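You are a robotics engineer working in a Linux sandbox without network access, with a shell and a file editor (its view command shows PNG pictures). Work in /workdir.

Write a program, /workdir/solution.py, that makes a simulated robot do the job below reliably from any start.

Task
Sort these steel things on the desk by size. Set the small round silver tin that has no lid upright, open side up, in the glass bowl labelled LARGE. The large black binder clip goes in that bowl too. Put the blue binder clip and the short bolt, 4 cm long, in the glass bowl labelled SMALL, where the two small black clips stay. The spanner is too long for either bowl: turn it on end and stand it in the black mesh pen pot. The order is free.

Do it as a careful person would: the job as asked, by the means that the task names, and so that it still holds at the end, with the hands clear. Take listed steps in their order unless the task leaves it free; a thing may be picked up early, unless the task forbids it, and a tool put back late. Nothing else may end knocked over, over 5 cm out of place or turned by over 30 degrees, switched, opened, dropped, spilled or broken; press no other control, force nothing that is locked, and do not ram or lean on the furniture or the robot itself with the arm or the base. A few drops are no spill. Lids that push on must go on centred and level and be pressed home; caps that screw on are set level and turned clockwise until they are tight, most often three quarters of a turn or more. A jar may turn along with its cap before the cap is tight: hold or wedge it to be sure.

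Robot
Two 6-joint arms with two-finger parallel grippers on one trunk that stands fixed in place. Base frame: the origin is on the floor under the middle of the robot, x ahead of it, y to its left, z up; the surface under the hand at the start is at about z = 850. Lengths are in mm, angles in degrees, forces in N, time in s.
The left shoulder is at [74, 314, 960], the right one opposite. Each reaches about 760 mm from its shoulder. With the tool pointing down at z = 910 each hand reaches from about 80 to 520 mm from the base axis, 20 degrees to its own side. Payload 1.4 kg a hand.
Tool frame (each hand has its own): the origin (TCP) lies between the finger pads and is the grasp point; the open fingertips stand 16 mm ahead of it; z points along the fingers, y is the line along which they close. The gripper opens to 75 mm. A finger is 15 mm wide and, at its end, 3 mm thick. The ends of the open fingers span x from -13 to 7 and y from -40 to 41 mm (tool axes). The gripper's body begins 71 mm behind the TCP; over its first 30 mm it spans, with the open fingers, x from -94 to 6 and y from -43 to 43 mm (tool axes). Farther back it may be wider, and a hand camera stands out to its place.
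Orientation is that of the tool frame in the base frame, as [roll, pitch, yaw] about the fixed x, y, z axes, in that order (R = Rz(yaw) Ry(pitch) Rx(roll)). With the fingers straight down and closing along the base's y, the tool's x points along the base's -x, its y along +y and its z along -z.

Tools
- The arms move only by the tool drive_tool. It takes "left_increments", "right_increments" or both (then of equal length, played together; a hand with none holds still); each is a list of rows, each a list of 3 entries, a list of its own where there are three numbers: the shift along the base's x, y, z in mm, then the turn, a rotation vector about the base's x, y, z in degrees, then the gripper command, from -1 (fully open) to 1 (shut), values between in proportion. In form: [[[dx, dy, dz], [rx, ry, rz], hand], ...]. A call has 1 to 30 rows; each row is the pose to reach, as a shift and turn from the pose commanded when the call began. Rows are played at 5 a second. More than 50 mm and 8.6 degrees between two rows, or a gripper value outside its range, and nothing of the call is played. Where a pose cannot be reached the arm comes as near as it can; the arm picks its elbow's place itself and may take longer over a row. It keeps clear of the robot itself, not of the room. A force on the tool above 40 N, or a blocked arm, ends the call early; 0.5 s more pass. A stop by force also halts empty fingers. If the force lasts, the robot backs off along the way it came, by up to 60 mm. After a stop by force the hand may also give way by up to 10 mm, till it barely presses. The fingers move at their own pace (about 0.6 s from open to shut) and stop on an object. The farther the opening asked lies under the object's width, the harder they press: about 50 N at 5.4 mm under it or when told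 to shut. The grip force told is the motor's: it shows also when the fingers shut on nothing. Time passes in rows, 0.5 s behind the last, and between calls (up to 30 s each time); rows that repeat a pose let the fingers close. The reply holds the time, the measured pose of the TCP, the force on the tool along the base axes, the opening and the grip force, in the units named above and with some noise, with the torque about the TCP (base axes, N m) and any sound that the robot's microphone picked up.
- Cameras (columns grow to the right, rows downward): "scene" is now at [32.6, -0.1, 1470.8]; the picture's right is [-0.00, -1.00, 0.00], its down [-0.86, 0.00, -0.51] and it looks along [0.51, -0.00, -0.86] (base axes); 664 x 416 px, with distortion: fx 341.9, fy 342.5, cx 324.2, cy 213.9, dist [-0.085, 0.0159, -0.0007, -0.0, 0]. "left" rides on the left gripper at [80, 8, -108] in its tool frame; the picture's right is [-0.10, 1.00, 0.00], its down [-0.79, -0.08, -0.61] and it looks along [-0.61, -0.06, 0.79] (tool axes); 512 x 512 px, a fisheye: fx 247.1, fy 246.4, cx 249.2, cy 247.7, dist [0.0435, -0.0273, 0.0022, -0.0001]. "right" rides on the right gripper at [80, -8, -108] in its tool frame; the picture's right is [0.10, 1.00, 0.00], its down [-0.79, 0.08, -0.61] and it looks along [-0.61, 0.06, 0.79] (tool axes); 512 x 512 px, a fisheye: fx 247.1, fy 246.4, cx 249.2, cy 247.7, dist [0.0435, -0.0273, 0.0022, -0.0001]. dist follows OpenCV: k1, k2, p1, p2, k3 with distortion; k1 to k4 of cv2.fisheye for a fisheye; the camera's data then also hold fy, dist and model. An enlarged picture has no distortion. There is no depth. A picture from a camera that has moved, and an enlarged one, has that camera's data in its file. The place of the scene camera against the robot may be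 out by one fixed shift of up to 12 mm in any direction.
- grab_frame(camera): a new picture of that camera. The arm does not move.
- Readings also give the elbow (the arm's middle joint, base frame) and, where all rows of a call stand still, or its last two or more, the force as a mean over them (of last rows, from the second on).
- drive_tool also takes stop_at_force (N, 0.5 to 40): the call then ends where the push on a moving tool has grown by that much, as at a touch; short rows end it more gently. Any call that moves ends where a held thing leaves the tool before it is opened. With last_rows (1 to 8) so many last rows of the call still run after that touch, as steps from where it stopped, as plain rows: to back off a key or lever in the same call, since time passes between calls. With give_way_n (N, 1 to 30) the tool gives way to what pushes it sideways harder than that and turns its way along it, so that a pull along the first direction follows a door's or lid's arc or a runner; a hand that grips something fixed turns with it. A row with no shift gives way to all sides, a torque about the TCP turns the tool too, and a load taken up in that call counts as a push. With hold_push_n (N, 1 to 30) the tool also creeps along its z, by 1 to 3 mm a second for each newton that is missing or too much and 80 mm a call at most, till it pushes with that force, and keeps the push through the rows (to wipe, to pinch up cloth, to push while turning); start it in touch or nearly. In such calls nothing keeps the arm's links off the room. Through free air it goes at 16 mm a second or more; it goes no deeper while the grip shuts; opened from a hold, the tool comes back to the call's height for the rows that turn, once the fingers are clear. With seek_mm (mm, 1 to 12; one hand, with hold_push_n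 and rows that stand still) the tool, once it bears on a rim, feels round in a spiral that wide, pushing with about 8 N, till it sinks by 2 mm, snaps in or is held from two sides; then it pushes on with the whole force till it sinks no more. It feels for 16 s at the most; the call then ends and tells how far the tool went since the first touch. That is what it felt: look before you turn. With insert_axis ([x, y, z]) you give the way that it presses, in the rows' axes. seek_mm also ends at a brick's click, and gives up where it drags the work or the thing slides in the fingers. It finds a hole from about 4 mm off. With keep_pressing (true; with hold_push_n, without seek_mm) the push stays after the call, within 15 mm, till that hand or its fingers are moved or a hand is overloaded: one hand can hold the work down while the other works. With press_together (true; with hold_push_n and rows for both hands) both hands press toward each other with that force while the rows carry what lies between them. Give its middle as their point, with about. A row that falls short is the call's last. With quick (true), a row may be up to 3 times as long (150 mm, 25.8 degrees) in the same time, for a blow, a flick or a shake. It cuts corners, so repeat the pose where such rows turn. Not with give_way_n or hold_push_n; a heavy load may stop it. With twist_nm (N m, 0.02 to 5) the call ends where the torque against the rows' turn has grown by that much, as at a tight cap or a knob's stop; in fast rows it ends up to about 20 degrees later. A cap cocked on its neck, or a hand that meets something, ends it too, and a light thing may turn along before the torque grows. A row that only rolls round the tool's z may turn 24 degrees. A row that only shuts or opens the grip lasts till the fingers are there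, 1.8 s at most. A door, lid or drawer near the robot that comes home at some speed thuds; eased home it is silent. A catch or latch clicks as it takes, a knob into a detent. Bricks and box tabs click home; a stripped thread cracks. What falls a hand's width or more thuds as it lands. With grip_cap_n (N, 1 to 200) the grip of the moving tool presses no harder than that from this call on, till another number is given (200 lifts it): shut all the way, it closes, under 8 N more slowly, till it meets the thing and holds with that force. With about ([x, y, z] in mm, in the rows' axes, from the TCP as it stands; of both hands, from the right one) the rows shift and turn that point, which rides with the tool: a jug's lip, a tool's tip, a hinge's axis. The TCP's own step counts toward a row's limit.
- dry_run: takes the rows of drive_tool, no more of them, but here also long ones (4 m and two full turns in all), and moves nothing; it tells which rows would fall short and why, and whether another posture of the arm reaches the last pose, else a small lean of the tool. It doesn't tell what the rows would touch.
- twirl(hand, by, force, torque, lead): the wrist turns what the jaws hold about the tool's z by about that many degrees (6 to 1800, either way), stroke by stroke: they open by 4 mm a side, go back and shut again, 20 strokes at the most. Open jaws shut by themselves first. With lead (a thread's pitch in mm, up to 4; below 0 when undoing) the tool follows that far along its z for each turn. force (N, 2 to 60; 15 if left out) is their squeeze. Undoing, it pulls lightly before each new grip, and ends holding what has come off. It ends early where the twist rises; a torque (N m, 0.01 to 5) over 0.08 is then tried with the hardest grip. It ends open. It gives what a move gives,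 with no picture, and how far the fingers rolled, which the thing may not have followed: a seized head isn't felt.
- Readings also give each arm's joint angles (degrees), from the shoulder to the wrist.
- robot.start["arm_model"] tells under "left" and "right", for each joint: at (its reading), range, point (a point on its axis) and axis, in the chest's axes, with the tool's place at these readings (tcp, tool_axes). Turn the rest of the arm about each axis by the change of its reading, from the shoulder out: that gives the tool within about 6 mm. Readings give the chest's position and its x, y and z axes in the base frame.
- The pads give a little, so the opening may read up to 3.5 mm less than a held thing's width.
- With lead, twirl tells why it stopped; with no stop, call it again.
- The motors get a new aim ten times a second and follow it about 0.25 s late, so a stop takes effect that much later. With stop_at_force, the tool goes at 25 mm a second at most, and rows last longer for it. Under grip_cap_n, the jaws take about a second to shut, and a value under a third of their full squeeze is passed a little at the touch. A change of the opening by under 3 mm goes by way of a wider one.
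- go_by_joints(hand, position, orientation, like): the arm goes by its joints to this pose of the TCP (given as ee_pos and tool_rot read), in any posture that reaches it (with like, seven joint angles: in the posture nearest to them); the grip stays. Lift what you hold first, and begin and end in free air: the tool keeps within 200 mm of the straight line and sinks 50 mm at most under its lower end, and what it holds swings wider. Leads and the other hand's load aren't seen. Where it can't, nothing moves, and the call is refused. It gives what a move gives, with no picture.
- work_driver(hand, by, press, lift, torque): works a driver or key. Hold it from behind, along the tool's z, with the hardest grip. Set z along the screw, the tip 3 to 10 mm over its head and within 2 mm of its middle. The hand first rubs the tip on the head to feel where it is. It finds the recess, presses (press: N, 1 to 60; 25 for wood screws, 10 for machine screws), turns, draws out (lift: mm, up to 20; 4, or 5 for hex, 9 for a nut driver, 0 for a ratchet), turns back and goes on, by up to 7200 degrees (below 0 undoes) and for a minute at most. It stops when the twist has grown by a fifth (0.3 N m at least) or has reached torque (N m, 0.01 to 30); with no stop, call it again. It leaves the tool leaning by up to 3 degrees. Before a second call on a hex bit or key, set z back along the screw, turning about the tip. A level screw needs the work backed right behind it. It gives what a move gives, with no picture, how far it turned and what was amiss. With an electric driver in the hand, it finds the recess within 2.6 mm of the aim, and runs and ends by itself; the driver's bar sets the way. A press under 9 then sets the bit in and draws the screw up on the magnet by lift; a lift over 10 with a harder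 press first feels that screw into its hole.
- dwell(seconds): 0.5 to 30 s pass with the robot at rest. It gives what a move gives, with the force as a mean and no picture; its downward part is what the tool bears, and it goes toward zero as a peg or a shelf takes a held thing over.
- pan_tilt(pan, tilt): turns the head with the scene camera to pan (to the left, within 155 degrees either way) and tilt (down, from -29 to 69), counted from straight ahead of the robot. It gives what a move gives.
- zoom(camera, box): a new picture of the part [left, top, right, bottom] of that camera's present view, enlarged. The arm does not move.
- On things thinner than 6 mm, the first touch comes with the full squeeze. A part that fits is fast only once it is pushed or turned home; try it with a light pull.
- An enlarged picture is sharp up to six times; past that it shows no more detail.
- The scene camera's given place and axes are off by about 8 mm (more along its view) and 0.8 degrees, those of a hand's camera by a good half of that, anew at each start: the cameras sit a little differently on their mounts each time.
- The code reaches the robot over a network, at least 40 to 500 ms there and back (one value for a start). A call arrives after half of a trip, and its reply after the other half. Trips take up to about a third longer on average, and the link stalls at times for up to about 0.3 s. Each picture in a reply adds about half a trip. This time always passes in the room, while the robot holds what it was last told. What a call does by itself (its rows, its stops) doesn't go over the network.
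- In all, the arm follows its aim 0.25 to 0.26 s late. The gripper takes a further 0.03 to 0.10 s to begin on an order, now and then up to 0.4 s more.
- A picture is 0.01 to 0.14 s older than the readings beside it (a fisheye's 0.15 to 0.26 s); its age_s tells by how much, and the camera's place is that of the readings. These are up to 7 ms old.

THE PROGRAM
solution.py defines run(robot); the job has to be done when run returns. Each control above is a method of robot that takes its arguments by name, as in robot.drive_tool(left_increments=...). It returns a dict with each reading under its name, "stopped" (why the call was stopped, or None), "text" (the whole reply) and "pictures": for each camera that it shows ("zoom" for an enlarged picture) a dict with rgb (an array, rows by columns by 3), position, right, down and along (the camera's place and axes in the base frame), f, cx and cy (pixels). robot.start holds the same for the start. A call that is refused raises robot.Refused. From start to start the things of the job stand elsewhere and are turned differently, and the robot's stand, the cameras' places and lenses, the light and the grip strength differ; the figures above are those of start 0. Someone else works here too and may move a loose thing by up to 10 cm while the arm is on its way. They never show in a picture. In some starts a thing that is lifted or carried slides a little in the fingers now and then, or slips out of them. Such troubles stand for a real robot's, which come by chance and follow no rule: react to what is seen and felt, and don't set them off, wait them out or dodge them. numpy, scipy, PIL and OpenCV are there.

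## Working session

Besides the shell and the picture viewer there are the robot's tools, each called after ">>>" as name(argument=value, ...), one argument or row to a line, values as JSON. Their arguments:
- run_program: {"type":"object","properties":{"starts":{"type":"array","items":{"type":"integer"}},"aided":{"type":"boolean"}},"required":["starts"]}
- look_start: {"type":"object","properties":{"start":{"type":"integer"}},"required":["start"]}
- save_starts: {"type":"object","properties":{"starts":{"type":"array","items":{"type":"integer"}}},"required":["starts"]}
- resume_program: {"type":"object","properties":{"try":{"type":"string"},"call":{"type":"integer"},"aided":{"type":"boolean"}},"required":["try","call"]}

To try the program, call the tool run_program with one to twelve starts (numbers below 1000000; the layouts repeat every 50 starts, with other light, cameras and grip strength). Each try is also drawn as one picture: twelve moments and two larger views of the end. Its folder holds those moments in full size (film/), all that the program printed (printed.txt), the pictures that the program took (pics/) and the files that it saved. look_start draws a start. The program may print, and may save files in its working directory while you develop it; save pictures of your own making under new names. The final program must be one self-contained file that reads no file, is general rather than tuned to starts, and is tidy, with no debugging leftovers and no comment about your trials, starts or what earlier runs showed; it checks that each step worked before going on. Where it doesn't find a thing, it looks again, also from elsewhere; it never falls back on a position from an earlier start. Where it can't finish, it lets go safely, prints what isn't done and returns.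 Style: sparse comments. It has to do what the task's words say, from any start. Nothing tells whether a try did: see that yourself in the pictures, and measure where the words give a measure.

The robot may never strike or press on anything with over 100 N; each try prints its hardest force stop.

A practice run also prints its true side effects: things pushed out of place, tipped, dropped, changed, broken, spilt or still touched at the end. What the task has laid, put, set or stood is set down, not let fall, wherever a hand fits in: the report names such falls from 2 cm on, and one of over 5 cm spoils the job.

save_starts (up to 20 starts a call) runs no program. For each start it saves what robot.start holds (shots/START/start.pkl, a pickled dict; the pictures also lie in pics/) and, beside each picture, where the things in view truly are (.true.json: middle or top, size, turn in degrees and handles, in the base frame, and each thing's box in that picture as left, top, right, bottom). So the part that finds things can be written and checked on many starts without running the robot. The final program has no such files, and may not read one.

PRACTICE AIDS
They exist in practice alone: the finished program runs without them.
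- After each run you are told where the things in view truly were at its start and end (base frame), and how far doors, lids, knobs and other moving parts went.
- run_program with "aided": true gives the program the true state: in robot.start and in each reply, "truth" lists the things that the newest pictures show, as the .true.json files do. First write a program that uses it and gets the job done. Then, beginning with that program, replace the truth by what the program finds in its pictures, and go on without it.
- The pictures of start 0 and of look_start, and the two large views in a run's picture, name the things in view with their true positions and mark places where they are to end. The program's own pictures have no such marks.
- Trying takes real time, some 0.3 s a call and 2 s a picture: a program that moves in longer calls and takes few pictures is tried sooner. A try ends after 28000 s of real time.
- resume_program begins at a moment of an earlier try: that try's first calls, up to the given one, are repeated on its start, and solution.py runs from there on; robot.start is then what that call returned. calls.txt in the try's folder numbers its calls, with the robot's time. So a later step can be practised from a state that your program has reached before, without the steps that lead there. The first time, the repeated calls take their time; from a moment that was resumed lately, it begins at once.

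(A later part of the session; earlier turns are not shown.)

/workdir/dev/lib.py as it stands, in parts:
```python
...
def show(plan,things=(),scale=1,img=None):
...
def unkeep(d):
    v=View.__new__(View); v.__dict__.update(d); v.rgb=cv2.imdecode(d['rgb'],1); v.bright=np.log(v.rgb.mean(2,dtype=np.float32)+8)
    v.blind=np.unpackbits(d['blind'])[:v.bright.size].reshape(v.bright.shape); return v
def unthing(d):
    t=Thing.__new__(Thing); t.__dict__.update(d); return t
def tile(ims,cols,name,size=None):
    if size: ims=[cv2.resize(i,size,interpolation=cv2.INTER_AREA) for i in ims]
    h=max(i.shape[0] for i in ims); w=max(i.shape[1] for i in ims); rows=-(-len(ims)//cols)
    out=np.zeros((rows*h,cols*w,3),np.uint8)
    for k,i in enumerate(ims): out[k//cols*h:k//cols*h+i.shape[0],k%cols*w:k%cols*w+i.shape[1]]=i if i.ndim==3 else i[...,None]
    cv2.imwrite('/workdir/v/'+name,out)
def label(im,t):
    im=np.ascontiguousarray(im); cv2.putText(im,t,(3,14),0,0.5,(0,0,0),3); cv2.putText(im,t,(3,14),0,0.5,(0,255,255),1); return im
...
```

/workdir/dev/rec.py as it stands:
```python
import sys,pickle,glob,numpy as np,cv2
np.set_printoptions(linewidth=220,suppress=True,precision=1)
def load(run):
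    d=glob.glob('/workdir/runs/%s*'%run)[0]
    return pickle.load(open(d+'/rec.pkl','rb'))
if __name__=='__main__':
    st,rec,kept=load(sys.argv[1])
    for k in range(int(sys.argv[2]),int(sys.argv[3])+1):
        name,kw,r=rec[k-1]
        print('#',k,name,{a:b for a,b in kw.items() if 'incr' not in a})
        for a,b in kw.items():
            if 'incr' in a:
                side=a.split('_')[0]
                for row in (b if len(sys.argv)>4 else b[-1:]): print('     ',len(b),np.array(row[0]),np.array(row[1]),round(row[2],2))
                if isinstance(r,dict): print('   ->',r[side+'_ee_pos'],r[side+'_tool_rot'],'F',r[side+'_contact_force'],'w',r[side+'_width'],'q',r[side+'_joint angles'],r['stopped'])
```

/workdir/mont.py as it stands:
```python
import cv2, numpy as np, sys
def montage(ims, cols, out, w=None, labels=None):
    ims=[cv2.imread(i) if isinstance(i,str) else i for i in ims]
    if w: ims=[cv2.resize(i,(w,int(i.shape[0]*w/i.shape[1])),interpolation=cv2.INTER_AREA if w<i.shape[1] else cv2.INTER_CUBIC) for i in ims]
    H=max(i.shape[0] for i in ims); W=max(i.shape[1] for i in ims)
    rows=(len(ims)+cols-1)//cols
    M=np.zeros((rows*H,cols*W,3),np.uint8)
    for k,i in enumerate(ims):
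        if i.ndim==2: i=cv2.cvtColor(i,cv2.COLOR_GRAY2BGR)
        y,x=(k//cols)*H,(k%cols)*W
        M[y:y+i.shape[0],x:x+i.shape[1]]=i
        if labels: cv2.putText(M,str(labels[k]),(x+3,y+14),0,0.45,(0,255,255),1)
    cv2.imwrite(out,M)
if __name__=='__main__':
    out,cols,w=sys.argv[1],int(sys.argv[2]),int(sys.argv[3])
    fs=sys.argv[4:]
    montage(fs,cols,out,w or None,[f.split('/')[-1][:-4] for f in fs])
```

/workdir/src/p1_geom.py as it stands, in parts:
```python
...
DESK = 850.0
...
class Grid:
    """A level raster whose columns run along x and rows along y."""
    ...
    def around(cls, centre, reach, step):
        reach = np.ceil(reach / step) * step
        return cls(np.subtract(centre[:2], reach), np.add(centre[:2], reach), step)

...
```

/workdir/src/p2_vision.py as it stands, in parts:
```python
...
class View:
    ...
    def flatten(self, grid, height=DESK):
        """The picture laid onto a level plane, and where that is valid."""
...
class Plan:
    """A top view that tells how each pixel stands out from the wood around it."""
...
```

>>> run_program(
  starts=[1,2,3,4,5,6],
  aided=true,
)

```text
start 1: the program ran to its end; ended at 518 s after 313 calls; force stops 0; side effects: none; picture: runs/008_start1/film.png
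truly, at the start (base frame, mm): silver disc tin middle [507.0, 287.0, 859.0], turned -125.0 degrees; LARGE bowl top [549.0, 126.0, 856.0], turned 74.0 degrees; large binder clip middle [454.0, 84.0, 857.0], turned 56.0 degrees; glass bowl middle [549.0, 126.0, 878.0], turned 74.0 degrees; blue binder clip middle [459.0, -289.0, 854.0], turned 103.0 degrees; glass bowl middle [540.0, -270.0, 878.0], turned 1.0 degrees; small bolt middle [507.0, -129.0, 856.0], turned 110.0 degrees; spanner middle [382.0, 20.0, 854.0], turned -110.0 degrees; pen pot middle [570.0, -10.0, 899.0], turned -80.0 degrees; blue binder clip lever middle [443.0, -293.0, 855.0], turned to -0.0 degrees (shut 0.0, open 160.0); blue binder clip lever middle [443.0, -293.0, 852.0], turned to -0.0 degrees (shut 0.0, open 160.0); blue binder clip jaw middle [459.0, -289.0, 856.0], turned to -0.0 degrees (shut 0.0, open 38.0); small binder clip jaw middle [553.0, -250.0, 867.0], turned to -0.0 degrees (shut 0.0, open 38.0); pick-up magnet middle [640.0, 420.0, 872.0], turned -90.0 degrees; foam screen wiper middle [680.0, -470.0, 865.0]; kitchen scale tare button middle [664.0, 495.0, 869.0], slid to -0.0 (shut 0.0, open 2.0)
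truly, at the end (base frame, mm): silver disc tin middle [556.0, 130.0, 865.0], turned -5.0 degrees; LARGE bowl top [546.0, 124.0, 856.0], turned 74.0 degrees; large binder clip middle [539.0, 105.0, 867.0], turned -19.0 degrees; glass bowl middle [546.0, 124.0, 878.0], turned 74.0 degrees; glass bowl middle [540.0, -269.0, 878.0], turned 1.0 degrees; spanner middle [589.0, -12.0, 927.0], turned -7.0 degrees; pen pot middle [571.0, -10.0, 899.0], turned -80.0 degrees; blue binder clip jaw middle [541.0, -283.0, 864.0], turned to -0.0 degrees (shut 0.0, open 38.0); pick-up magnet middle [640.0, 420.0, 872.0], turned -90.0 degrees; small binder clip jaw middle [545.0, -270.0, 862.0], turned to -0.0 degrees (shut 0.0, open 38.0); usb stick middle [650.0, -550.0, 854.0], turned -65.0 degrees; kitchen scale tare button middle [664.0, 495.0, 869.0], slid to -0.0 (shut 0.0, open 2.0); small binder clip jaw middle [554.0, -249.0, 867.0], turned to -0.0 degrees (shut 0.0, open 38.0); foam screen wiper middle [680.0, -470.0, 865.0]
truly, parts that move: blue binder clip lever turns from 0 (shut) to 160 (open) degrees: -0 at the start, -0 to -0 on the way, -0 at the end; blue binder clip lever turns from 0 (shut) to 160 (open) degrees: -0 at the start, -0 to -0 on the way, -0 at the end; blue binder clip jaw turns from 0 (shut) to 38 (open) degrees: -0 at the start, -0 to -0 on the way, -0 at the end; small binder clip jaw turns from 0 (shut) to 38 (open) degrees: -0 at the start, -0 to -0 on the way, -0 at the end; kitchen scale tare button slides from 0 (shut) to 2 (open) mm: -0 at the start, -0 to -0 on the way, -0 at the end; large binder clip jaw turns from 0 (shut) to 38 (open) degrees: -0 at the start, -0 to -0 on the way, -0 at the end; small binder clip jaw turns from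 0 (shut) to 38 (open) degrees: -0 at the start, -0 to -0 on the way, -0 at the end; small binder clip jaw turns from 0 (shut) to 38 (open) degrees: -0 at the start, -0 to -0 on the way, -0 at the end

start 2: the program ran to its end; ended at 724 s after 410 calls; force stops 0; side effects: none; picture: runs/008_start2/film.png
truly, at the start (base frame, mm): silver disc tin middle [428.0, 299.0, 859.0], turned -14.0 degrees; LARGE bowl top [613.0, 110.0, 856.0], turned 6.0 degrees; large binder clip middle [560.0, 236.0, 857.0], turned -79.0 degrees; glass bowl middle [613.0, 110.0, 878.0], turned 6.0 degrees; blue binder clip middle [420.0, -159.0, 854.0], turned -34.0 degrees; glass bowl middle [530.0, -229.0, 878.0], turned 76.0 degrees; small bolt middle [431.0, -260.0, 856.0], turned -173.0 degrees; spanner middle [486.0, 3.0, 854.0], turned 114.0 degrees; pen pot middle [613.0, -45.0, 899.0], turned 12.0 degrees; blue binder clip jaw middle [420.0, -159.0, 856.0], turned to -0.0 degrees (shut 0.0, open 38.0); small binder clip jaw middle [532.0, -224.0, 862.0], turned to -0.0 degrees (shut 0.0, open 38.0); blue binder clip lever middle [430.0, -145.0, 855.0], turned to -0.0 degrees (shut 0.0, open 160.0); blue binder clip lever middle [429.0, -145.0, 852.0], turned to -0.0 degrees (shut 0.0, open 160.0); large binder clip jaw middle [561.0, 236.0, 860.0], turned to -0.0 degrees (shut 0.0, open 38.0); large binder clip lever middle [588.0, 241.0, 857.0], turned to -0.0 degrees (shut 0.0, open 160.0); large binder clip lever middle [587.0, 241.0, 852.0], turned to -0.0 degrees (shut 0.0, open 160.0)
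truly, at the end (base frame, mm): silver disc tin middle [623.0, 103.0, 865.0], turned -14.0 degrees; LARGE bowl top [613.0, 110.0, 856.0], turned 7.0 degrees; large binder clip middle [596.0, 114.0, 867.0], turned -112.0 degrees; glass bowl middle [613.0, 110.0, 878.0], turned 7.0 degrees; glass bowl middle [517.0, -263.0, 878.0], turned 94.0 degrees; small bolt middle [508.0, -277.0, 861.0], turned 134.0 degrees; spanner middle [635.0, -23.0, 937.0], turned -142.0 degrees; pen pot middle [613.0, -45.0, 899.0], turned 12.0 degrees; blue binder clip lever middle [535.0, -272.0, 879.0], turned to 0.0 degrees (shut 0.0, open 160.0); blue binder clip lever middle [537.0, -274.0, 879.0], turned to 0.0 degrees (shut 0.0, open 160.0); small binder clip jaw middle [520.0, -260.0, 862.0], turned to -0.0 degrees (shut 0.0, open 38.0); blue binder clip jaw middle [535.0, -271.0, 862.0], turned to -0.0 degrees (shut 0.0, open 38.0)
truly, parts that move: blue binder clip jaw turns from 0 (shut) to 38 (open) degrees: -0 at the start, -0 to -0 on the way, -0 at the end; small binder clip jaw turns from 0 (shut) to 38 (open) degrees: -0 at the start, -0 to -0 on the way, -0 at the end; blue binder clip lever turns from 0 (shut) to 160 (open) degrees: -0 at the start, -0 to -0 on the way, -0 at the end; blue binder clip lever turns from 0 (shut) to 160 (open) degrees: -0 at the start, -0 to -0 on the way, -0 at the end; large binder clip jaw turns from 0 (shut) to 38 (open) degrees: -0 at the start, -0 to -0 on the way, -0 at the end; large binder clip lever turns from 0 (shut) to 160 (open) degrees: -0 at the start, -0 to -0 on the way, -0 at the end; large binder clip lever turns from 0 (shut) to 160 (open) degrees: -0 at the start, -0 to -0 on the way, -0 at the end; small binder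 clip lever turns from 0 (shut) to 160 (open) degrees: -0 at the start, -0 to -0 on the way, -0 at the end
Looking again: the blue clip was not seen in its place.
Not done: the blue clip has not been seen in its place.

start 3: the program ran to its end; ended at 550 s after 350 calls; force stops 0; side effects: none; picture: runs/008_start3/film.png
truly, at the start (base frame, mm): silver disc tin middle [536.0, 367.0, 859.0], turned 171.0 degrees; LARGE bowl top [594.0, 156.0, 856.0], turned 122.0 degrees; large binder clip middle [440.0, 173.0, 857.0], turned -135.0 degrees; glass bowl middle [594.0, 156.0, 878.0], turned 122.0 degrees; blue binder clip middle [483.0, -212.0, 854.0], turned -166.0 degrees; glass bowl middle [578.0, -250.0, 878.0], turned -180.0 degrees; small bolt middle [503.0, -150.0, 856.0], turned 28.0 degrees; spanner middle [454.0, 37.0, 854.0], turned -115.0 degrees; pen pot middle [626.0, 6.0, 899.0], turned -79.0 degrees; blue binder clip jaw middle [483.0, -212.0, 856.0], turned to -0.0 degrees (shut 0.0, open 38.0); foam screen wiper middle [730.0, -470.0, 865.0]; large binder clip jaw middle [441.0, 172.0, 860.0], turned to -0.0 degrees (shut 0.0, open 38.0); pick-up magnet middle [690.0, 420.0, 872.0], turned -90.0 degrees; usb stick middle [700.0, -550.0, 854.0], turned -65.0 degrees; kitchen scale tare button middle [714.0, 495.0, 869.0], slid to -0.0 (shut 0.0, open 2.0); large binder clip lever middle [460.0, 153.0, 857.0], turned to -0.0 degrees (shut 0.0, open 160.0)
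truly, at the end (base frame, mm): silver disc tin middle [606.0, 155.0, 865.0], turned -119.0 degrees; LARGE bowl top [594.0, 156.0, 856.0], turned 122.0 degrees; glass bowl middle [594.0, 156.0, 878.0], turned 122.0 degrees; glass bowl middle [579.0, -248.0, 878.0], turned -179.0 degrees; spanner middle [585.0, 10.0, 926.0], turned 168.0 degrees; pen pot middle [568.0, 13.0, 899.0], turned -74.0 degrees; small binder clip jaw middle [565.0, -268.0, 867.0], turned to -0.0 degrees (shut 0.0, open 38.0)
truly, parts that move: blue binder clip jaw turns from 0 (shut) to 38 (open) degrees: -0 at the start, -0 to -0 on the way, -0 at the end; large binder clip jaw turns from 0 (shut) to 38 (open) degrees: -0 at the start, -0 to -0 on the way, -0 at the end; kitchen scale tare button slides from 0 (shut) to 2 (open) mm: -0 at the start, -0 to -0 on the way, -0 at the end; large binder clip lever turns from 0 (shut) to 160 (open) degrees: -0 at the start, -0 to -0 on the way, -0 at the end; large binder clip lever turns from 0 (shut) to 160 (open) degrees: -0 at the start, -0 to -0 on the way, -0 at the end; large binder clip lever turns from 0 (shut) to 160 (open) degrees: -0 at the start, -0 to -0 on the way, -0 at the end; blue binder clip lever turns from 0 (shut) to 160 (open) degrees: -0 at the start, -0 to -0 on the way, -0 at the end; blue binder clip lever turns from 0 (shut) to 160 (open) degrees: -0 at the start, -0 to -0 on the way, -0 at the end
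Looking again: the spanner met something on its way down.

start 4: the program ran to its end; ended at 542 s after 323 calls; force stops 0; side effects: none; picture: runs/008_start4/film.png
truly, at the start (base frame, mm): silver disc tin middle [481.0, 268.0, 859.0], turned -160.0 degrees; LARGE bowl top [650.0, 170.0, 856.0], turned -90.0 degrees; large binder clip middle [564.0, 190.0, 857.0], turned -117.0 degrees; glass bowl middle [650.0, 170.0, 878.0], turned -90.0 degrees; blue binder clip middle [501.0, -128.0, 854.0], turned 2.0 degrees; glass bowl middle [660.0, -234.0, 878.0], turned 179.0 degrees; small bolt middle [463.0, -77.0, 856.0], turned 67.0 degrees; spanner middle [520.0, 20.0, 854.0], turned -90.0 degrees; pen pot middle [634.0, 23.0, 899.0], turned 44.0 degrees; blue binder clip jaw middle [501.0, -128.0, 856.0], turned to -0.0 degrees (shut 0.0, open 38.0); blue binder clip lever middle [500.0, -111.0, 855.0], turned to -0.0 degrees (shut 0.0, open 160.0); foam screen wiper middle [780.0, -470.0, 865.0]; usb stick middle [750.0, -550.0, 854.0], turned -65.0 degrees; large binder clip jaw middle [565.0, 189.0, 860.0], turned to -0.0 degrees (shut 0.0, open 38.0); pick-up magnet middle [740.0, 420.0, 872.0], turned -90.0 degrees
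truly, at the end (base frame, mm): silver disc tin middle [657.0, 160.0, 865.0], turned -159.0 degrees; large binder clip middle [644.0, 185.0, 868.0], turned -142.0 degrees; glass bowl middle [650.0, 170.0, 878.0], turned -90.0 degrees; glass bowl middle [660.0, -234.0, 878.0], turned 179.0 degrees; spanner middle [633.0, 6.0, 926.0], turned 91.0 degrees; pen pot middle [634.0, 23.0, 899.0], turned 44.0 degrees
truly, parts that move: blue binder clip jaw turns from 0 (shut) to 38 (open) degrees: -0 at the start, -0 to -0 on the way, -0 at the end; blue binder clip lever turns from 0 (shut) to 160 (open) degrees: -0 at the start, -0 to -0 on the way, -0 at the end; large binder clip jaw turns from 0 (shut) to 38 (open) degrees: -0 at the start, -0 to -0 on the way, -0 at the end; large binder clip lever turns from 0 (shut) to 160 (open) degrees: -0 at the start, -0 to -0 on the way, -0 at the end; large binder clip lever turns from 0 (shut) to 160 (open) degrees: -0 at the start, -0 to -0 on the way, -0 at the end; blue binder clip lever turns from 0 (shut) to 160 (open) degrees: -0 at the start, -0 to -0 on the way, -0 at the end; blue binder clip lever turns from 0 (shut) to 160 (open) degrees: -0 at the start, -0 to -0 on the way, -0 at the end; kitchen scale tare button slides from 0 (shut) to 2 (open) mm: -0 at the start, -0 to -0 on the way, -0 at the end

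start 5: the program ran to its end; ended at 540 s after 349 calls; force stops 0; side effects: pen pot was pushed out of place; picture: runs/008_start5/film.png
truly, at the start (base frame, mm): silver disc tin middle [459.0, 295.0, 859.0], turned 178.0 degrees; LARGE bowl top [534.0, 82.0, 856.0], turned -86.0 degrees; large binder clip middle [423.0, 163.0, 857.0], turned -135.0 degrees; glass bowl middle [534.0, 82.0, 878.0], turned -86.0 degrees; blue binder clip middle [476.0, -283.0, 854.0], turned 21.0 degrees; glass bowl middle [524.0, -163.0, 878.0], turned -125.0 degrees; small bolt middle [396.0, -222.0, 856.0], turned -79.0 degrees; spanner middle [398.0, -6.0, 854.0], turned -98.0 degrees; pen pot middle [560.0, -30.0, 899.0], turned -90.0 degrees; blue binder clip jaw middle [476.0, -282.0, 856.0], turned to -0.0 degrees (shut 0.0, open 38.0); blue binder clip lever middle [470.0, -267.0, 855.0], turned to -0.0 degrees (shut 0.0, open 160.0); blue binder clip lever middle [470.0, -267.0, 852.0], turned to -0.0 degrees (shut 0.0, open 160.0); small binder clip jaw middle [532.0, -186.0, 867.0], turned to -0.0 degrees (shut 0.0, open 38.0); kitchen scale tare button middle [664.0, 445.0, 869.0], slid to -0.0 (shut 0.0, open 2.0); pick-up magnet middle [640.0, 370.0, 872.0], turned -90.0 degrees; foam screen wiper middle [680.0, -520.0, 865.0]
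truly, at the end (base frame, mm): silver disc tin middle [541.0, 72.0, 865.0], turned -153.0 degrees; LARGE bowl top [534.0, 82.0, 856.0], turned -86.0 degrees; large binder clip middle [532.0, 101.0, 867.0], turned -173.0 degrees; glass bowl middle [534.0, 82.0, 878.0], turned -86.0 degrees; blue binder clip middle [532.0, -151.0, 862.0], turned -31.0 degrees; glass bowl middle [524.0, -161.0, 878.0], turned -125.0 degrees; small bolt middle [512.0, -144.0, 861.0], turned 33.0 degrees; spanner middle [517.0, -48.0, 927.0], turned -31.0 degrees; pen pot middle [501.0, -38.0, 899.0], turned -84.0 degrees; usb stick middle [650.0, -600.0, 854.0], turned -65.0 degrees; pick-up magnet middle [640.0, 370.0, 872.0], turned -90.0 degrees; foam screen wiper middle [680.0, -520.0, 865.0]; small binder clip jaw middle [532.0, -183.0, 867.0], turned to -0.0 degrees (shut 0.0, open 38.0); small binder clip middle [532.0, -183.0, 865.0], turned 41.0 degrees; small binder clip lever middle [521.0, -171.0, 867.0], turned to -0.0 degrees (shut 0.0, open 160.0); small binder clip lever middle [521.0, -171.0, 864.0], turned to -0.0 degrees (shut 0.0, open 160.0)
truly, parts that move: blue binder clip jaw turns from 0 (shut) to 38 (open) degrees: -0 at the start, -0 to -0 on the way, -0 at the end; blue binder clip lever turns from 0 (shut) to 160 (open) degrees: -0 at the start, -0 to -0 on the way, -0 at the end; blue binder clip lever turns from 0 (shut) to 160 (open) degrees: -0 at the start, -0 to -0 on the way, -0 at the end; small binder clip jaw turns from 0 (shut) to 38 (open) degrees: -0 at the start, -0 to -0 on the way, -0 at the end; kitchen scale tare button slides from 0 (shut) to 2 (open) mm: -0 at the start, -0 to -0 on the way, -0 at the end; large binder clip jaw turns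 from 0 (shut) to 38 (open) degrees: -0 at the start, -0 to -0 on the way, -0 at the end; large binder clip lever turns from 0 (shut) to 160 (open) degrees: -0 at the start, -0 to -0 on the way, -0 at the end; large binder clip lever turns from 0 (shut) to 160 (open) degrees: -0 at the start, -0 to -0 on the way, -0 at the end
Looking again: the spanner met something on its way down.

start 6: the program ran to its end; ended at 904 s after 454 calls; force stops 0; side effects: none; picture: runs/008_start6/film.png
truly, at the start (base frame, mm): silver disc tin middle [463.0, 220.0, 859.0], turned -18.0 degrees; LARGE bowl top [570.0, 112.0, 856.0], turned 84.0 degrees; large binder clip middle [532.0, 7.0, 857.0], turned -170.0 degrees; glass bowl middle [570.0, 112.0, 878.0], turned 84.0 degrees; blue binder clip middle [433.0, -297.0, 854.0], turned -121.0 degrees; glass bowl middle [581.0, -201.0, 878.0], turned 62.0 degrees; small bolt middle [476.0, -151.0, 856.0], turned 29.0 degrees; spanner middle [442.0, 21.0, 854.0], turned 117.0 degrees; pen pot middle [622.0, -29.0, 899.0], turned 78.0 degrees; blue binder clip jaw middle [433.0, -297.0, 856.0], turned to -0.0 degrees (shut 0.0, open 38.0); blue binder clip lever middle [447.0, -306.0, 855.0], turned to -0.0 degrees (shut 0.0, open 160.0); blue binder clip lever middle [447.0, -306.0, 852.0], turned to -0.0 degrees (shut 0.0, open 160.0); pick-up magnet middle [690.0, 370.0, 872.0], turned -90.0 degrees; large binder clip lever middle [537.0, -21.0, 857.0], turned to -0.0 degrees (shut 0.0, open 160.0); large binder clip lever middle [537.0, -21.0, 852.0], turned to -0.0 degrees (shut 0.0, open 160.0); large binder clip jaw middle [532.0, 6.0, 860.0], turned to -0.0 degrees (shut 0.0, open 38.0)
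truly, at the end (base frame, mm): silver disc tin middle [620.0, 185.0, 865.0], turned -55.0 degrees; LARGE bowl top [608.0, 185.0, 856.0], turned 81.0 degrees; large binder clip middle [592.0, 184.0, 865.0], turned -103.0 degrees; glass bowl middle [608.0, 185.0, 878.0], turned 81.0 degrees; glass bowl middle [582.0, -204.0, 878.0], turned 64.0 degrees; spanner middle [650.0, -15.0, 939.0], turned -151.0 degrees; pen pot middle [622.0, -29.0, 899.0], turned 78.0 degrees; usb stick middle [700.0, -600.0, 854.0], turned -65.0 degrees
truly, parts that move: blue binder clip jaw turns from 0 (shut) to 38 (open) degrees: -0 at the start, -0 to -0 on the way, -0 at the end; blue binder clip lever turns from 0 (shut) to 160 (open) degrees: -0 at the start, -0 to -0 on the way, -0 at the end; blue binder clip lever turns from 0 (shut) to 160 (open) degrees: -0 at the start, -0 to -0 on the way, -0 at the end; large binder clip lever turns from 0 (shut) to 160 (open) degrees: -0 at the start, -0 to -0 on the way, -0 at the end; large binder clip lever turns from 0 (shut) to 160 (open) degrees: -0 at the start, -0 to -0 on the way, -0 at the end; large binder clip jaw turns from 0 (shut) to 38 (open) degrees: -0 at the start, -0 to -0 on the way, -0 at the end; kitchen scale tare button slides from 0 (shut) to 2 (open) mm: -0 at the start, -0 to -0 on the way, -0 at the end; blue binder clip lever turns from 0 (shut) to 160 (open) degrees: -0 at the start, -0 to -0 on the way, -0 at the end
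Looking again: the rim of a bowl is not where it was.
Looking again: the blue clip was not seen in its place.
Not done: the blue clip has not been seen in its place.
```

```bash
cd /workdir; for s in 2 3 5; do echo "== $s"; grep -v -e refit -e '   lower' -e search -e ' rest' -e ' near ' runs/008_start$s/dev.txt | sed -n '15,200p' | cut -c1-150 | grep -v ' look ' ; done
```

```text
== 2
#60    tips [[0.5, 0.7], [-2.0, -0.1]]
#66    rim right [-1.   0.6] 1.0 0.8
#66    inspect right {'tin': 0.24, 'large clip': 370.75, 'blue clip': 0.0, 'bolt': 148.5} [0.2 0.2 0. ]
#66  pick tin left c2 ypr(-30 32 0) o60 -> c39 ypr(-20 32 0) o46 gap4 [ 1.8 25.  25.   9.1 -5.2]
#73    seen [-0.5  2. ] 0.0 0.52 1.0
#83    down -1.7 [-0.6  0.3 -1.7] [-0.1 -0.   0.1]
#84    width 39.5
#89    rim left [ 0.5 -0.6] 0.9 0.81
#96    set c38 ypr(-30 32 0) o46 gap5 [ 1.8 25.  25.   9.1 -5.2] -2.5 [-2.8  0.1 -2.5] [0.4 1.2 0. ] 39.5
#107    rim left [-0.5 -0.1] 0.94 1.0
#107    inspect left {'tin': 0.71, 'large clip': 188.0, 'blue clip': 0.0, 'bolt': 223.25} [ 8.  -6.5  6.5]
#107  pick large clip left c4 ypr(11 40 0) o60 -> c76 ypr(-20 32 0) o38 gap3 [ 21.9   1.    1.  -20.3   8.4]
#113    seen [-0.5 -0.5] 0.0 0.67 1.0
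#126    down -1.3 [ 0.9  0.3 -1.3] [-0.1 -0.4  0.1]
#127    width 31.5
#132    rim left [ 1.2 -0.7] 0.96 0.77
#147    set c76 ypr(-20 32 0) o38 gap3 [ 21.9   1.    1.  -20.3   8.4] 0.8 [-1.2  0.2  0.8] [0.1 0.4 0.1] 31.5
#158    rim left [-0.6  0.1] 0.91 1.0
#158    inspect left {'tin': 0.38, 'large clip': 1022.25, 'blue clip': 0.0, 'bolt': 211.0} [0.2 0.2 0. ]
#158  pick blue clip right c3 ypr(55 -10 0) o47 -> c12 ypr(-40 32 0) o25 gap8 [  3.    8.5   8.5  15.6 -15.6]
#165    seen [-0.5  0.5] 1.0 0.6 1.0
#178    down 3.2 [-0.9 -1.1  3.2] [0.  0.1 0.1]
#179    width 18.5
#185    rim right [ 0.6 -0.3] 0.88 0.86
#194    set c12 ypr(-40 32 0) o25 gap8 [  3.    8.5   8.5  15.6 -15.6] 0.7 [0.4 0.9 0.7] [-0.  -0.1  0.2] 18.5
#205    rim right [-0.1 -0.3] 1.0 0.79
#205    inspect right {'tin': 0.19, 'large clip': 394.0, 'blue clip': 0.0, 'bolt': 285.0} [0.2 0.2 0. ]
#205 !! Looking again: the blue clip was not seen in its place.
#218  survey {'left': [606.0, 120.0], 'right': [524.0, -223.0], 'pot': [603.0, -36.0]} {'spanner': ([477.0, 12.0], 114, 0.62), 'bolt': ([426.0, -252.0
#222    rim right [-0.1 -0. ] 1.0 0.74
#222    inspect right {'tin': 0.19, 'large clip': 409.5, 'blue clip': 0.0, 'bolt': 272.75} [0.2 0.2 0. ]
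#261  pick bolt right c1 ypr(2 24 0) o35 -> c15 ypr(-60 32 -10) o13 gap6 [  0.2   8.1   8.1  -9.9 -24. ]
#266    seen [1.5 1. ] 3.1 0.6 1.0
#276    down 0.5 [ 0.8 -0.5  0.5] [-0.  -0.4 -0. ]
#277    width 5.5
#282    rim right [ 0.1 -0.5] 0.84 0.9
#296    set c15 ypr(-60 32 -10) o13 gap6 [  0.2   8.1   8.1  -9.9 -24. ] 0.9 [ 0.4 -0.2  0.9] [-0.2 -0.1  0.2] 5.5
#307    rim right [-2.2  0.4] 1.0 0.78
#307    inspect right {'tin': 0.15, 'large clip': 424.0, 'blue clip': 0.0, 'bolt': 500.25} [0.2 0.3 0. ]
#307  pick spanner right c4 ypr(-66 8 5) o41 -> c0 ypr(60 93 0) o45 gap25
#314    seen [1.5 0. ] 0.4 0.72 0.95
#325    down 2.4 [1.2 0.7 2.4] [ 0.3 -0.5 -0.1]
#326    width 11.5
#333    rim pot [0. 0.] 0.0 0.0
#350    set c0 ypr(60 93 0) o45 gap25 -0.3 [ 0.3  0.2 -0.3] [ 0.1 -0.6  0.1] 11.5
#357    pot {'spanner': np.int64(1506)}
#363  survey {'left': [606.0, 120.0], 'right': [512.0, -254.0], 'pot': [604.0, -35.0]} {}
#368    rim right [-0.3  0.1] 1.0 0.77
#368    inspect right {'tin': 0.19, 'large clip': 429.25, 'blue clip': 0.0, 'bolt': 554.25} [0.3 0.2 0. ]
#410 !! Not done: the blue clip has not been seen in its place.
#410  cpu 54 clock 724.2
== 3
#59    tips [[-6.8, 5.7], [-3.1, 5.0]]
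#64    rim right [-0.2  0.2] 1.0 0.76
#64    inspect right {'tin': 0.25, 'large clip': 384.75, 'blue clip': 0.0, 'bolt': 168.25} [0.2 0.2 0. ]
#64  pick tin left c1 ypr(-75 24 0) o68 -> c13 ypr(-5 24 0) o46 gap8 [ 1.8 25.  25.  10.5  0. ]
#71    seen [1.  4.5] 0.0 0.53 1.0
#83    down 0.6 [1.9 1.2 0.6] [-0.1 -0.6  0.1]
#84    width 39.4
#90    rim left [-0.1 -0.1] 0.93 0.8
#99    set c13 ypr(-5 24 0) o46 gap8 [ 1.8 25.  25.  10.5  0. ] 0.3 [-0.2 -0.2  0.3] [-0.  0.  0.] 39.4
#110    rim left [-0.2 -0.1] 1.0 0.62
#110    inspect left {'tin': 0.77, 'large clip': 0.0, 'blue clip': 0.0, 'bolt': 472.25} [12.  -1.5  6.5]
#110  pick large clip left c3 ypr(-44 24 0) o60 -> c43 ypr(-0 22 0) o38 gap4 [ 19.1   2.5   2.5 -22.    0. ]
#116    seen [0.5 0.5] -0.7 0.83 1.0
#129    down -0.0 [-0.1 -0.3 -0. ] [-0.  -0.1 -0.2]
#130    width 31.1
#135    rim left [ 0.4 -0.1] 0.97 0.73
#148    set c43 ypr(-0 22 0) o38 gap4 [ 19.1   2.5   2.5 -22.    0. ] -2.8 [-0.9 -0.3 -2.8] [ 0.   0.1 -0.1] 31.1
#159    rim left [-0.2 -0. ] 1.0 0.6
#159    inspect left {'tin': 0.61, 'large clip': 727.5, 'blue clip': 0.0, 'bolt': 716.5} [12.  -1.5  6.5]
#159  pick blue clip right c4 ypr(-78 16 0) o32 -> c16 ypr(-0 32 0) o25 gap10 [ 4.5  6.2  5.5 16.   0. ]
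#166    seen [0.  0.5] 0.0 0.57 1.0
#180    down -0.8 [-0.4 -0.1 -0.8] [ 0.  -0.2  0.1]
#181    width 18.4
#187    rim right [-0.3 -0.1] 0.82 0.88
#197    set c16 ypr(-0 32 0) o25 gap10 [ 4.5  6.2  5.5 16.   0. ] 0.2 [0.  0.4 0.2] [-0.1 -0.1 -0. ] 18.4
#208    rim right [-0.1  0.1] 1.0 0.73
#208    inspect right {'tin': 0.19, 'large clip': 391.5, 'blue clip': 206.5, 'bolt': 369.75} [0.2 0.2 0. ]
#208  pick bolt right c4 ypr(24 40 0) o35 -> c29 ypr(20 22 20) o13 gap6 [ 2.6  6.7  6.7 -9.9 24. ]
#214    seen [-2.5 -1. ] 4.7 0.38 1.0
#229    down -1.1 [ 0.1  0.  -1.1] [ 0.  -0.1 -0.1]
#230    width 5.6
#235    rim right [0.5 0. ] 0.78 0.89
#252    set c29 ypr(20 22 20) o13 gap6 [ 2.6  6.7  6.7 -9.9 24. ] 0.4 [ 1.  -0.9  0.4] [-0.3 -0.2 -0.1] 5.6
#263    rim right [-0.1  0.2] 1.0 0.71
#263    inspect right {'tin': 0.15, 'large clip': 387.25, 'blue clip': 206.5, 'bolt': 592.0} [0.2 0.2 0. ]
#263  pick spanner left c0 ypr(65 8 0) o41 -> c0 ypr(0 93 -0) o45 gap25
#270    seen [ 0.5 -5.5] 0.0 0.66 1.0
#286    down -0.3 [-0.3 -0.4 -0.3] [-0.  -0.2 -0.1]
#287    width 11.7
#294    rim pot [0. 0.] 0.0 0.0
#302    set c0 ypr(0 93 -0) o45 gap25 49.1 [-0.7 -1.4 49.1] [ 0.2  0.7 -0.2] 11.7
#302 !! Looking again: the spanner met something on its way down.
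#317  survey {'left': [614.0, 161.0], 'right': [597.0, -243.0], 'pot': [583.0, 17.0]} {}
#323    rim pot [0. 0.] 0.0 0.0
#343    set c0 ypr(0 93 -0) o45 gap25 -4.3 [ 0.2 -0.1 -4.3] [-0.3 -0.4  0.1] 11.7
#350    pot {'spanner': np.int64(2328)}
#350  cpu 44 clock 549.5
== 5
#62    tips [[-3.0, 2.9], [-1.8, 2.4]]
#68    rim right [-0.7 -0.2] 1.0 1.0
#68    inspect right {'tin': 0.18, 'large clip': 336.75, 'blue clip': 0.0, 'bolt': 158.75} [0.2 0.2 0. ]
#68  pick tin left c1 ypr(-60 24 0) o60 -> c6 ypr(-0 24 0) o46 gap9 [ 1.8 25.  25.  10.5  0. ]
#76    seen [0.5 2.5] 0.0 0.58 1.0
#83    down -0.0 [-0.6  0.1 -0. ] [0.1 0.1 0. ]
#84    width 39.1
#89    rim left [-0.2 -0.2] 0.99 0.79
#107    set c6 ypr(-30 24 0) o46 gap9 [ 1.8 25.  25.   9.1 -5.2] -0.8 [-0.4  0.5 -0.8] [-0.1  0.3 -0. ] 39.1
#118    rim left [-0.1  0.1] 1.0 0.79
#118    inspect left {'tin': 0.74, 'large clip': 0.0, 'blue clip': 0.0, 'bolt': 439.5} [ 8.  -6.5  6.5]
#118  pick large clip left c2 ypr(-46 16 0) o60 -> c47 ypr(-80 12 10) o38 gap5 [18.7  2.   2.   0.  26. ]
#124    seen [ 0. -1.] 0.2 0.73 1.0
#136    down 1.1 [-0.3  0.1  1.1] [ 0.   0.1 -0. ]
#137    width 31.2
#142    rim left [-0.1  0. ] 0.95 0.63
#154    set c47 ypr(-80 12 10) o38 gap5 [18.7  2.   2.   0.  26. ] -5.5 [-1.3  0.9 -5.5] [ 0.2  0.4 -0.1] 31.2
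#166    rim left [-0.1  0. ] 1.0 0.79
#166    inspect left {'tin': 0.56, 'large clip': 721.75, 'blue clip': 0.0, 'bolt': 637.0} [  6.5 -11.    6.5]
#166  pick blue clip right c0 ypr(110 16 0) o47 -> c15 ypr(60 32 0) o25 gap10 [ 4.5  6.4  6.4  8.  13.9]
#173    seen [ 1.  -0.5] -1.2 0.59 1.0
#185    down 0.5 [0.5 0.1 0.5] [-0.  -0.3  0.1]
#186    width 18.5
#192    rim right [-0.3 -0.5] 0.64 0.86
#204    set c15 ypr(60 32 0) o25 gap10 [ 4.5  6.4  6.4  8.  13.9] 0.0 [ 0.2 -0.2  0. ] [-0.1  0.1  0.1] 18.5
#215    rim right [0.2 0. ] 1.0 1.0
#215    inspect right {'tin': 0.12, 'large clip': 359.0, 'blue clip': 200.0, 'bolt': 258.5} [0.2 0.2 0. ]
#215  pick bolt right c1 ypr(-81 24 0) o35 -> c18 ypr(40 12 10) o13 gap5 [  0.5   7.8   7.8 -18.4  18.4]
#222    seen [0. 3.] 1.5 0.45 1.0
#235    down 0.1 [0.5 0.2 0.1] [ 0.  -0.1 -0. ]
#236    width 5.6
#241    rim right [0.5 0.5] 0.93 0.78
#254    set c18 ypr(40 12 10) o13 gap5 [  0.5   7.8   7.8 -18.4  18.4] 0.2 [-0.5 -0.   0.2] [-0.1 -0.1  0.2] 5.6
#265    rim right [-0.5  0.2] 1.0 0.81
#265    inspect right {'tin': 0.13, 'large clip': 361.75, 'blue clip': 210.5, 'bolt': 640.75} [0.2 0.2 0. ]
#265  pick spanner left c0 ypr(-98 8 0) o41 -> c0 ypr(-0 87 0) o45 gap20
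#273    seen [ 0. -4.] -0.8 0.71 1.0
#287    down 0.1 [-0.9  1.1  0.1] [0.3 0.2 0.1]
#288    width 14.2
#295    rim pot [0. 0.] 0.0 0.0
#305    set c0 ypr(-0 87 0) o45 gap20 56.8 [ 1.3 -0.3 56.8] [-1.  -0.9  0.1] 14.2
#305 !! Looking again: the spanner met something on its way down.
#320  survey {'left': [522.0, 78.0], 'right': [510.0, -164.0], 'pot': [485.0, -42.0]} {}
#327    rim pot [0. 0.] 0.0 0.0
#342    set c0 ypr(-30 87 0) o45 gap20 2.0 [ 1.1 -0.3  2. ] [-0.5 -0.5  0. ] 14.2
#349    pot {'spanner': np.int64(2442)}
#349  cpu 39 clock 539.6
```

```bash
cd /workdir; cat > dev/moves.py <<'E'
import sys; sys.path.insert(0,'/workdir/dev')
from rec import *
st,rec,kept=load(sys.argv[1])
last={}
for k,(name,kw,r) in enumerate([(0,0,st)]+rec):
    if not isinstance(r,dict) or not r.get('pictures'): continue
    tr=r.get('truth',[]); tr=tr.get('things',[]) if isinstance(tr,dict) else tr
    for t in tr:
        if 'centre' not in t or any(w in t['name'] for w in('lever','jaw','button')): continue
        key=t['name']+('' if t['name']!='glass bowl' else 'LR'[t['centre'][1]<20])
        if 'small binder' in key: continue
        c=np.array(t['centre']+[t.get('yaw',0),t.get('tilt',0)],float)
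        if key in last and (np.abs(c[:3]-last[key][1][:3]).max()>2 or abs(c[4]-last[key][1][4])>4) and (len(sys.argv)<3 or any(w in key for w in sys.argv[2:])): print('#%d..%d'%(last[key][0],k),key,last[key][1],'->',c)
        last[key]=(k,c)
E
for s in 2 3 5 6; do echo == $s; python3 dev/moves.py 008_start$s bowl pot; done; cat > dev/kv.py <<'E'
from lib import *
from rec import load
ims=[]
tag0=sys.argv[1]
for run in sys.argv[3:]:
    run,*ns=run.split(':')
    st,rec,kept=load(run)
    for tag,n,d,th in kept:
        if tag==tag0 and (not ns or str(n) in ns):
            v=unkeep(d)
            if tag=='inspect':
                g=Grid.around(th[0]['at'],62,0.4); im=show(Plan(g,*v.flatten(g,DESK+11),v.eye))
            elif tag=='hover':
                t=unthing(th[0]); g=Grid.around(t.at,max(t.reach+15,45),max(t.reach+15,45)/150); im=show(Plan(g,*v.flatten(g),v.eye),[t])
            else: im=v.rgb[...,::-1].copy(); im=cv2.resize(im,None,fx=480/im.shape[1],fy=480/im.shape[1],interpolation=cv2.INTER_AREA)
            ims.append(label(im,'%s #%d'%(run.replace('_start','_'),n)))
tile(ims,int(sys.argv[2]),'a.png')
E
python3 dev/kv.py overpot 3 008_start1 008_start2 008_start3 008_start4 008_start5 008_start6; cp v/a.png v/b.png; python3 dev/kv.py inspect 5 008_start2:107:158:205:222:307 008_start6
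```

```text
== 2
#185..205 glass bowlR [ 530. -229.  878.   76.    0.] -> [ 530. -232.  878.   81.    0.]
#282..307 glass bowlR [ 530. -232.  878.   81.    0.] -> [ 528. -238.  878.   88.    0.]
#333..357 glass bowlR [ 528. -238.  878.   88.    0.] -> [ 517. -263.  878.   94.    0.]
== 3
#19..23 pen pot [626.   6. 899. -79.   0.] -> [560.  15. 899. -77.   0.]
#294..312 pen pot [560.  15. 899. -77.   0.] -> [566.  13. 899. -74.   0.]
== 5
#19..24 pen pot [560. -30. 899. -90.   0.] -> [463. -51. 899. -90.   0.]
#62..68 pen pot [463. -51. 899. -90.   0.] -> [485. -48. 907. -90.  15.]
#68..76 pen pot [485. -48. 907. -90.  15.] -> [475. -46. 899. -85.   0.]
#192..215 pen pot [475. -46. 899. -85.   0.] -> [493. -39. 899. -84.   0.]
#295..315 pen pot [495. -36. 899. -85.   0.] -> [500. -38. 899. -84.   0.]
== 6
#29..34 glass bowlL [570. 112. 878.  84.   0.] -> [605. 184. 878.  83.   0.]
```

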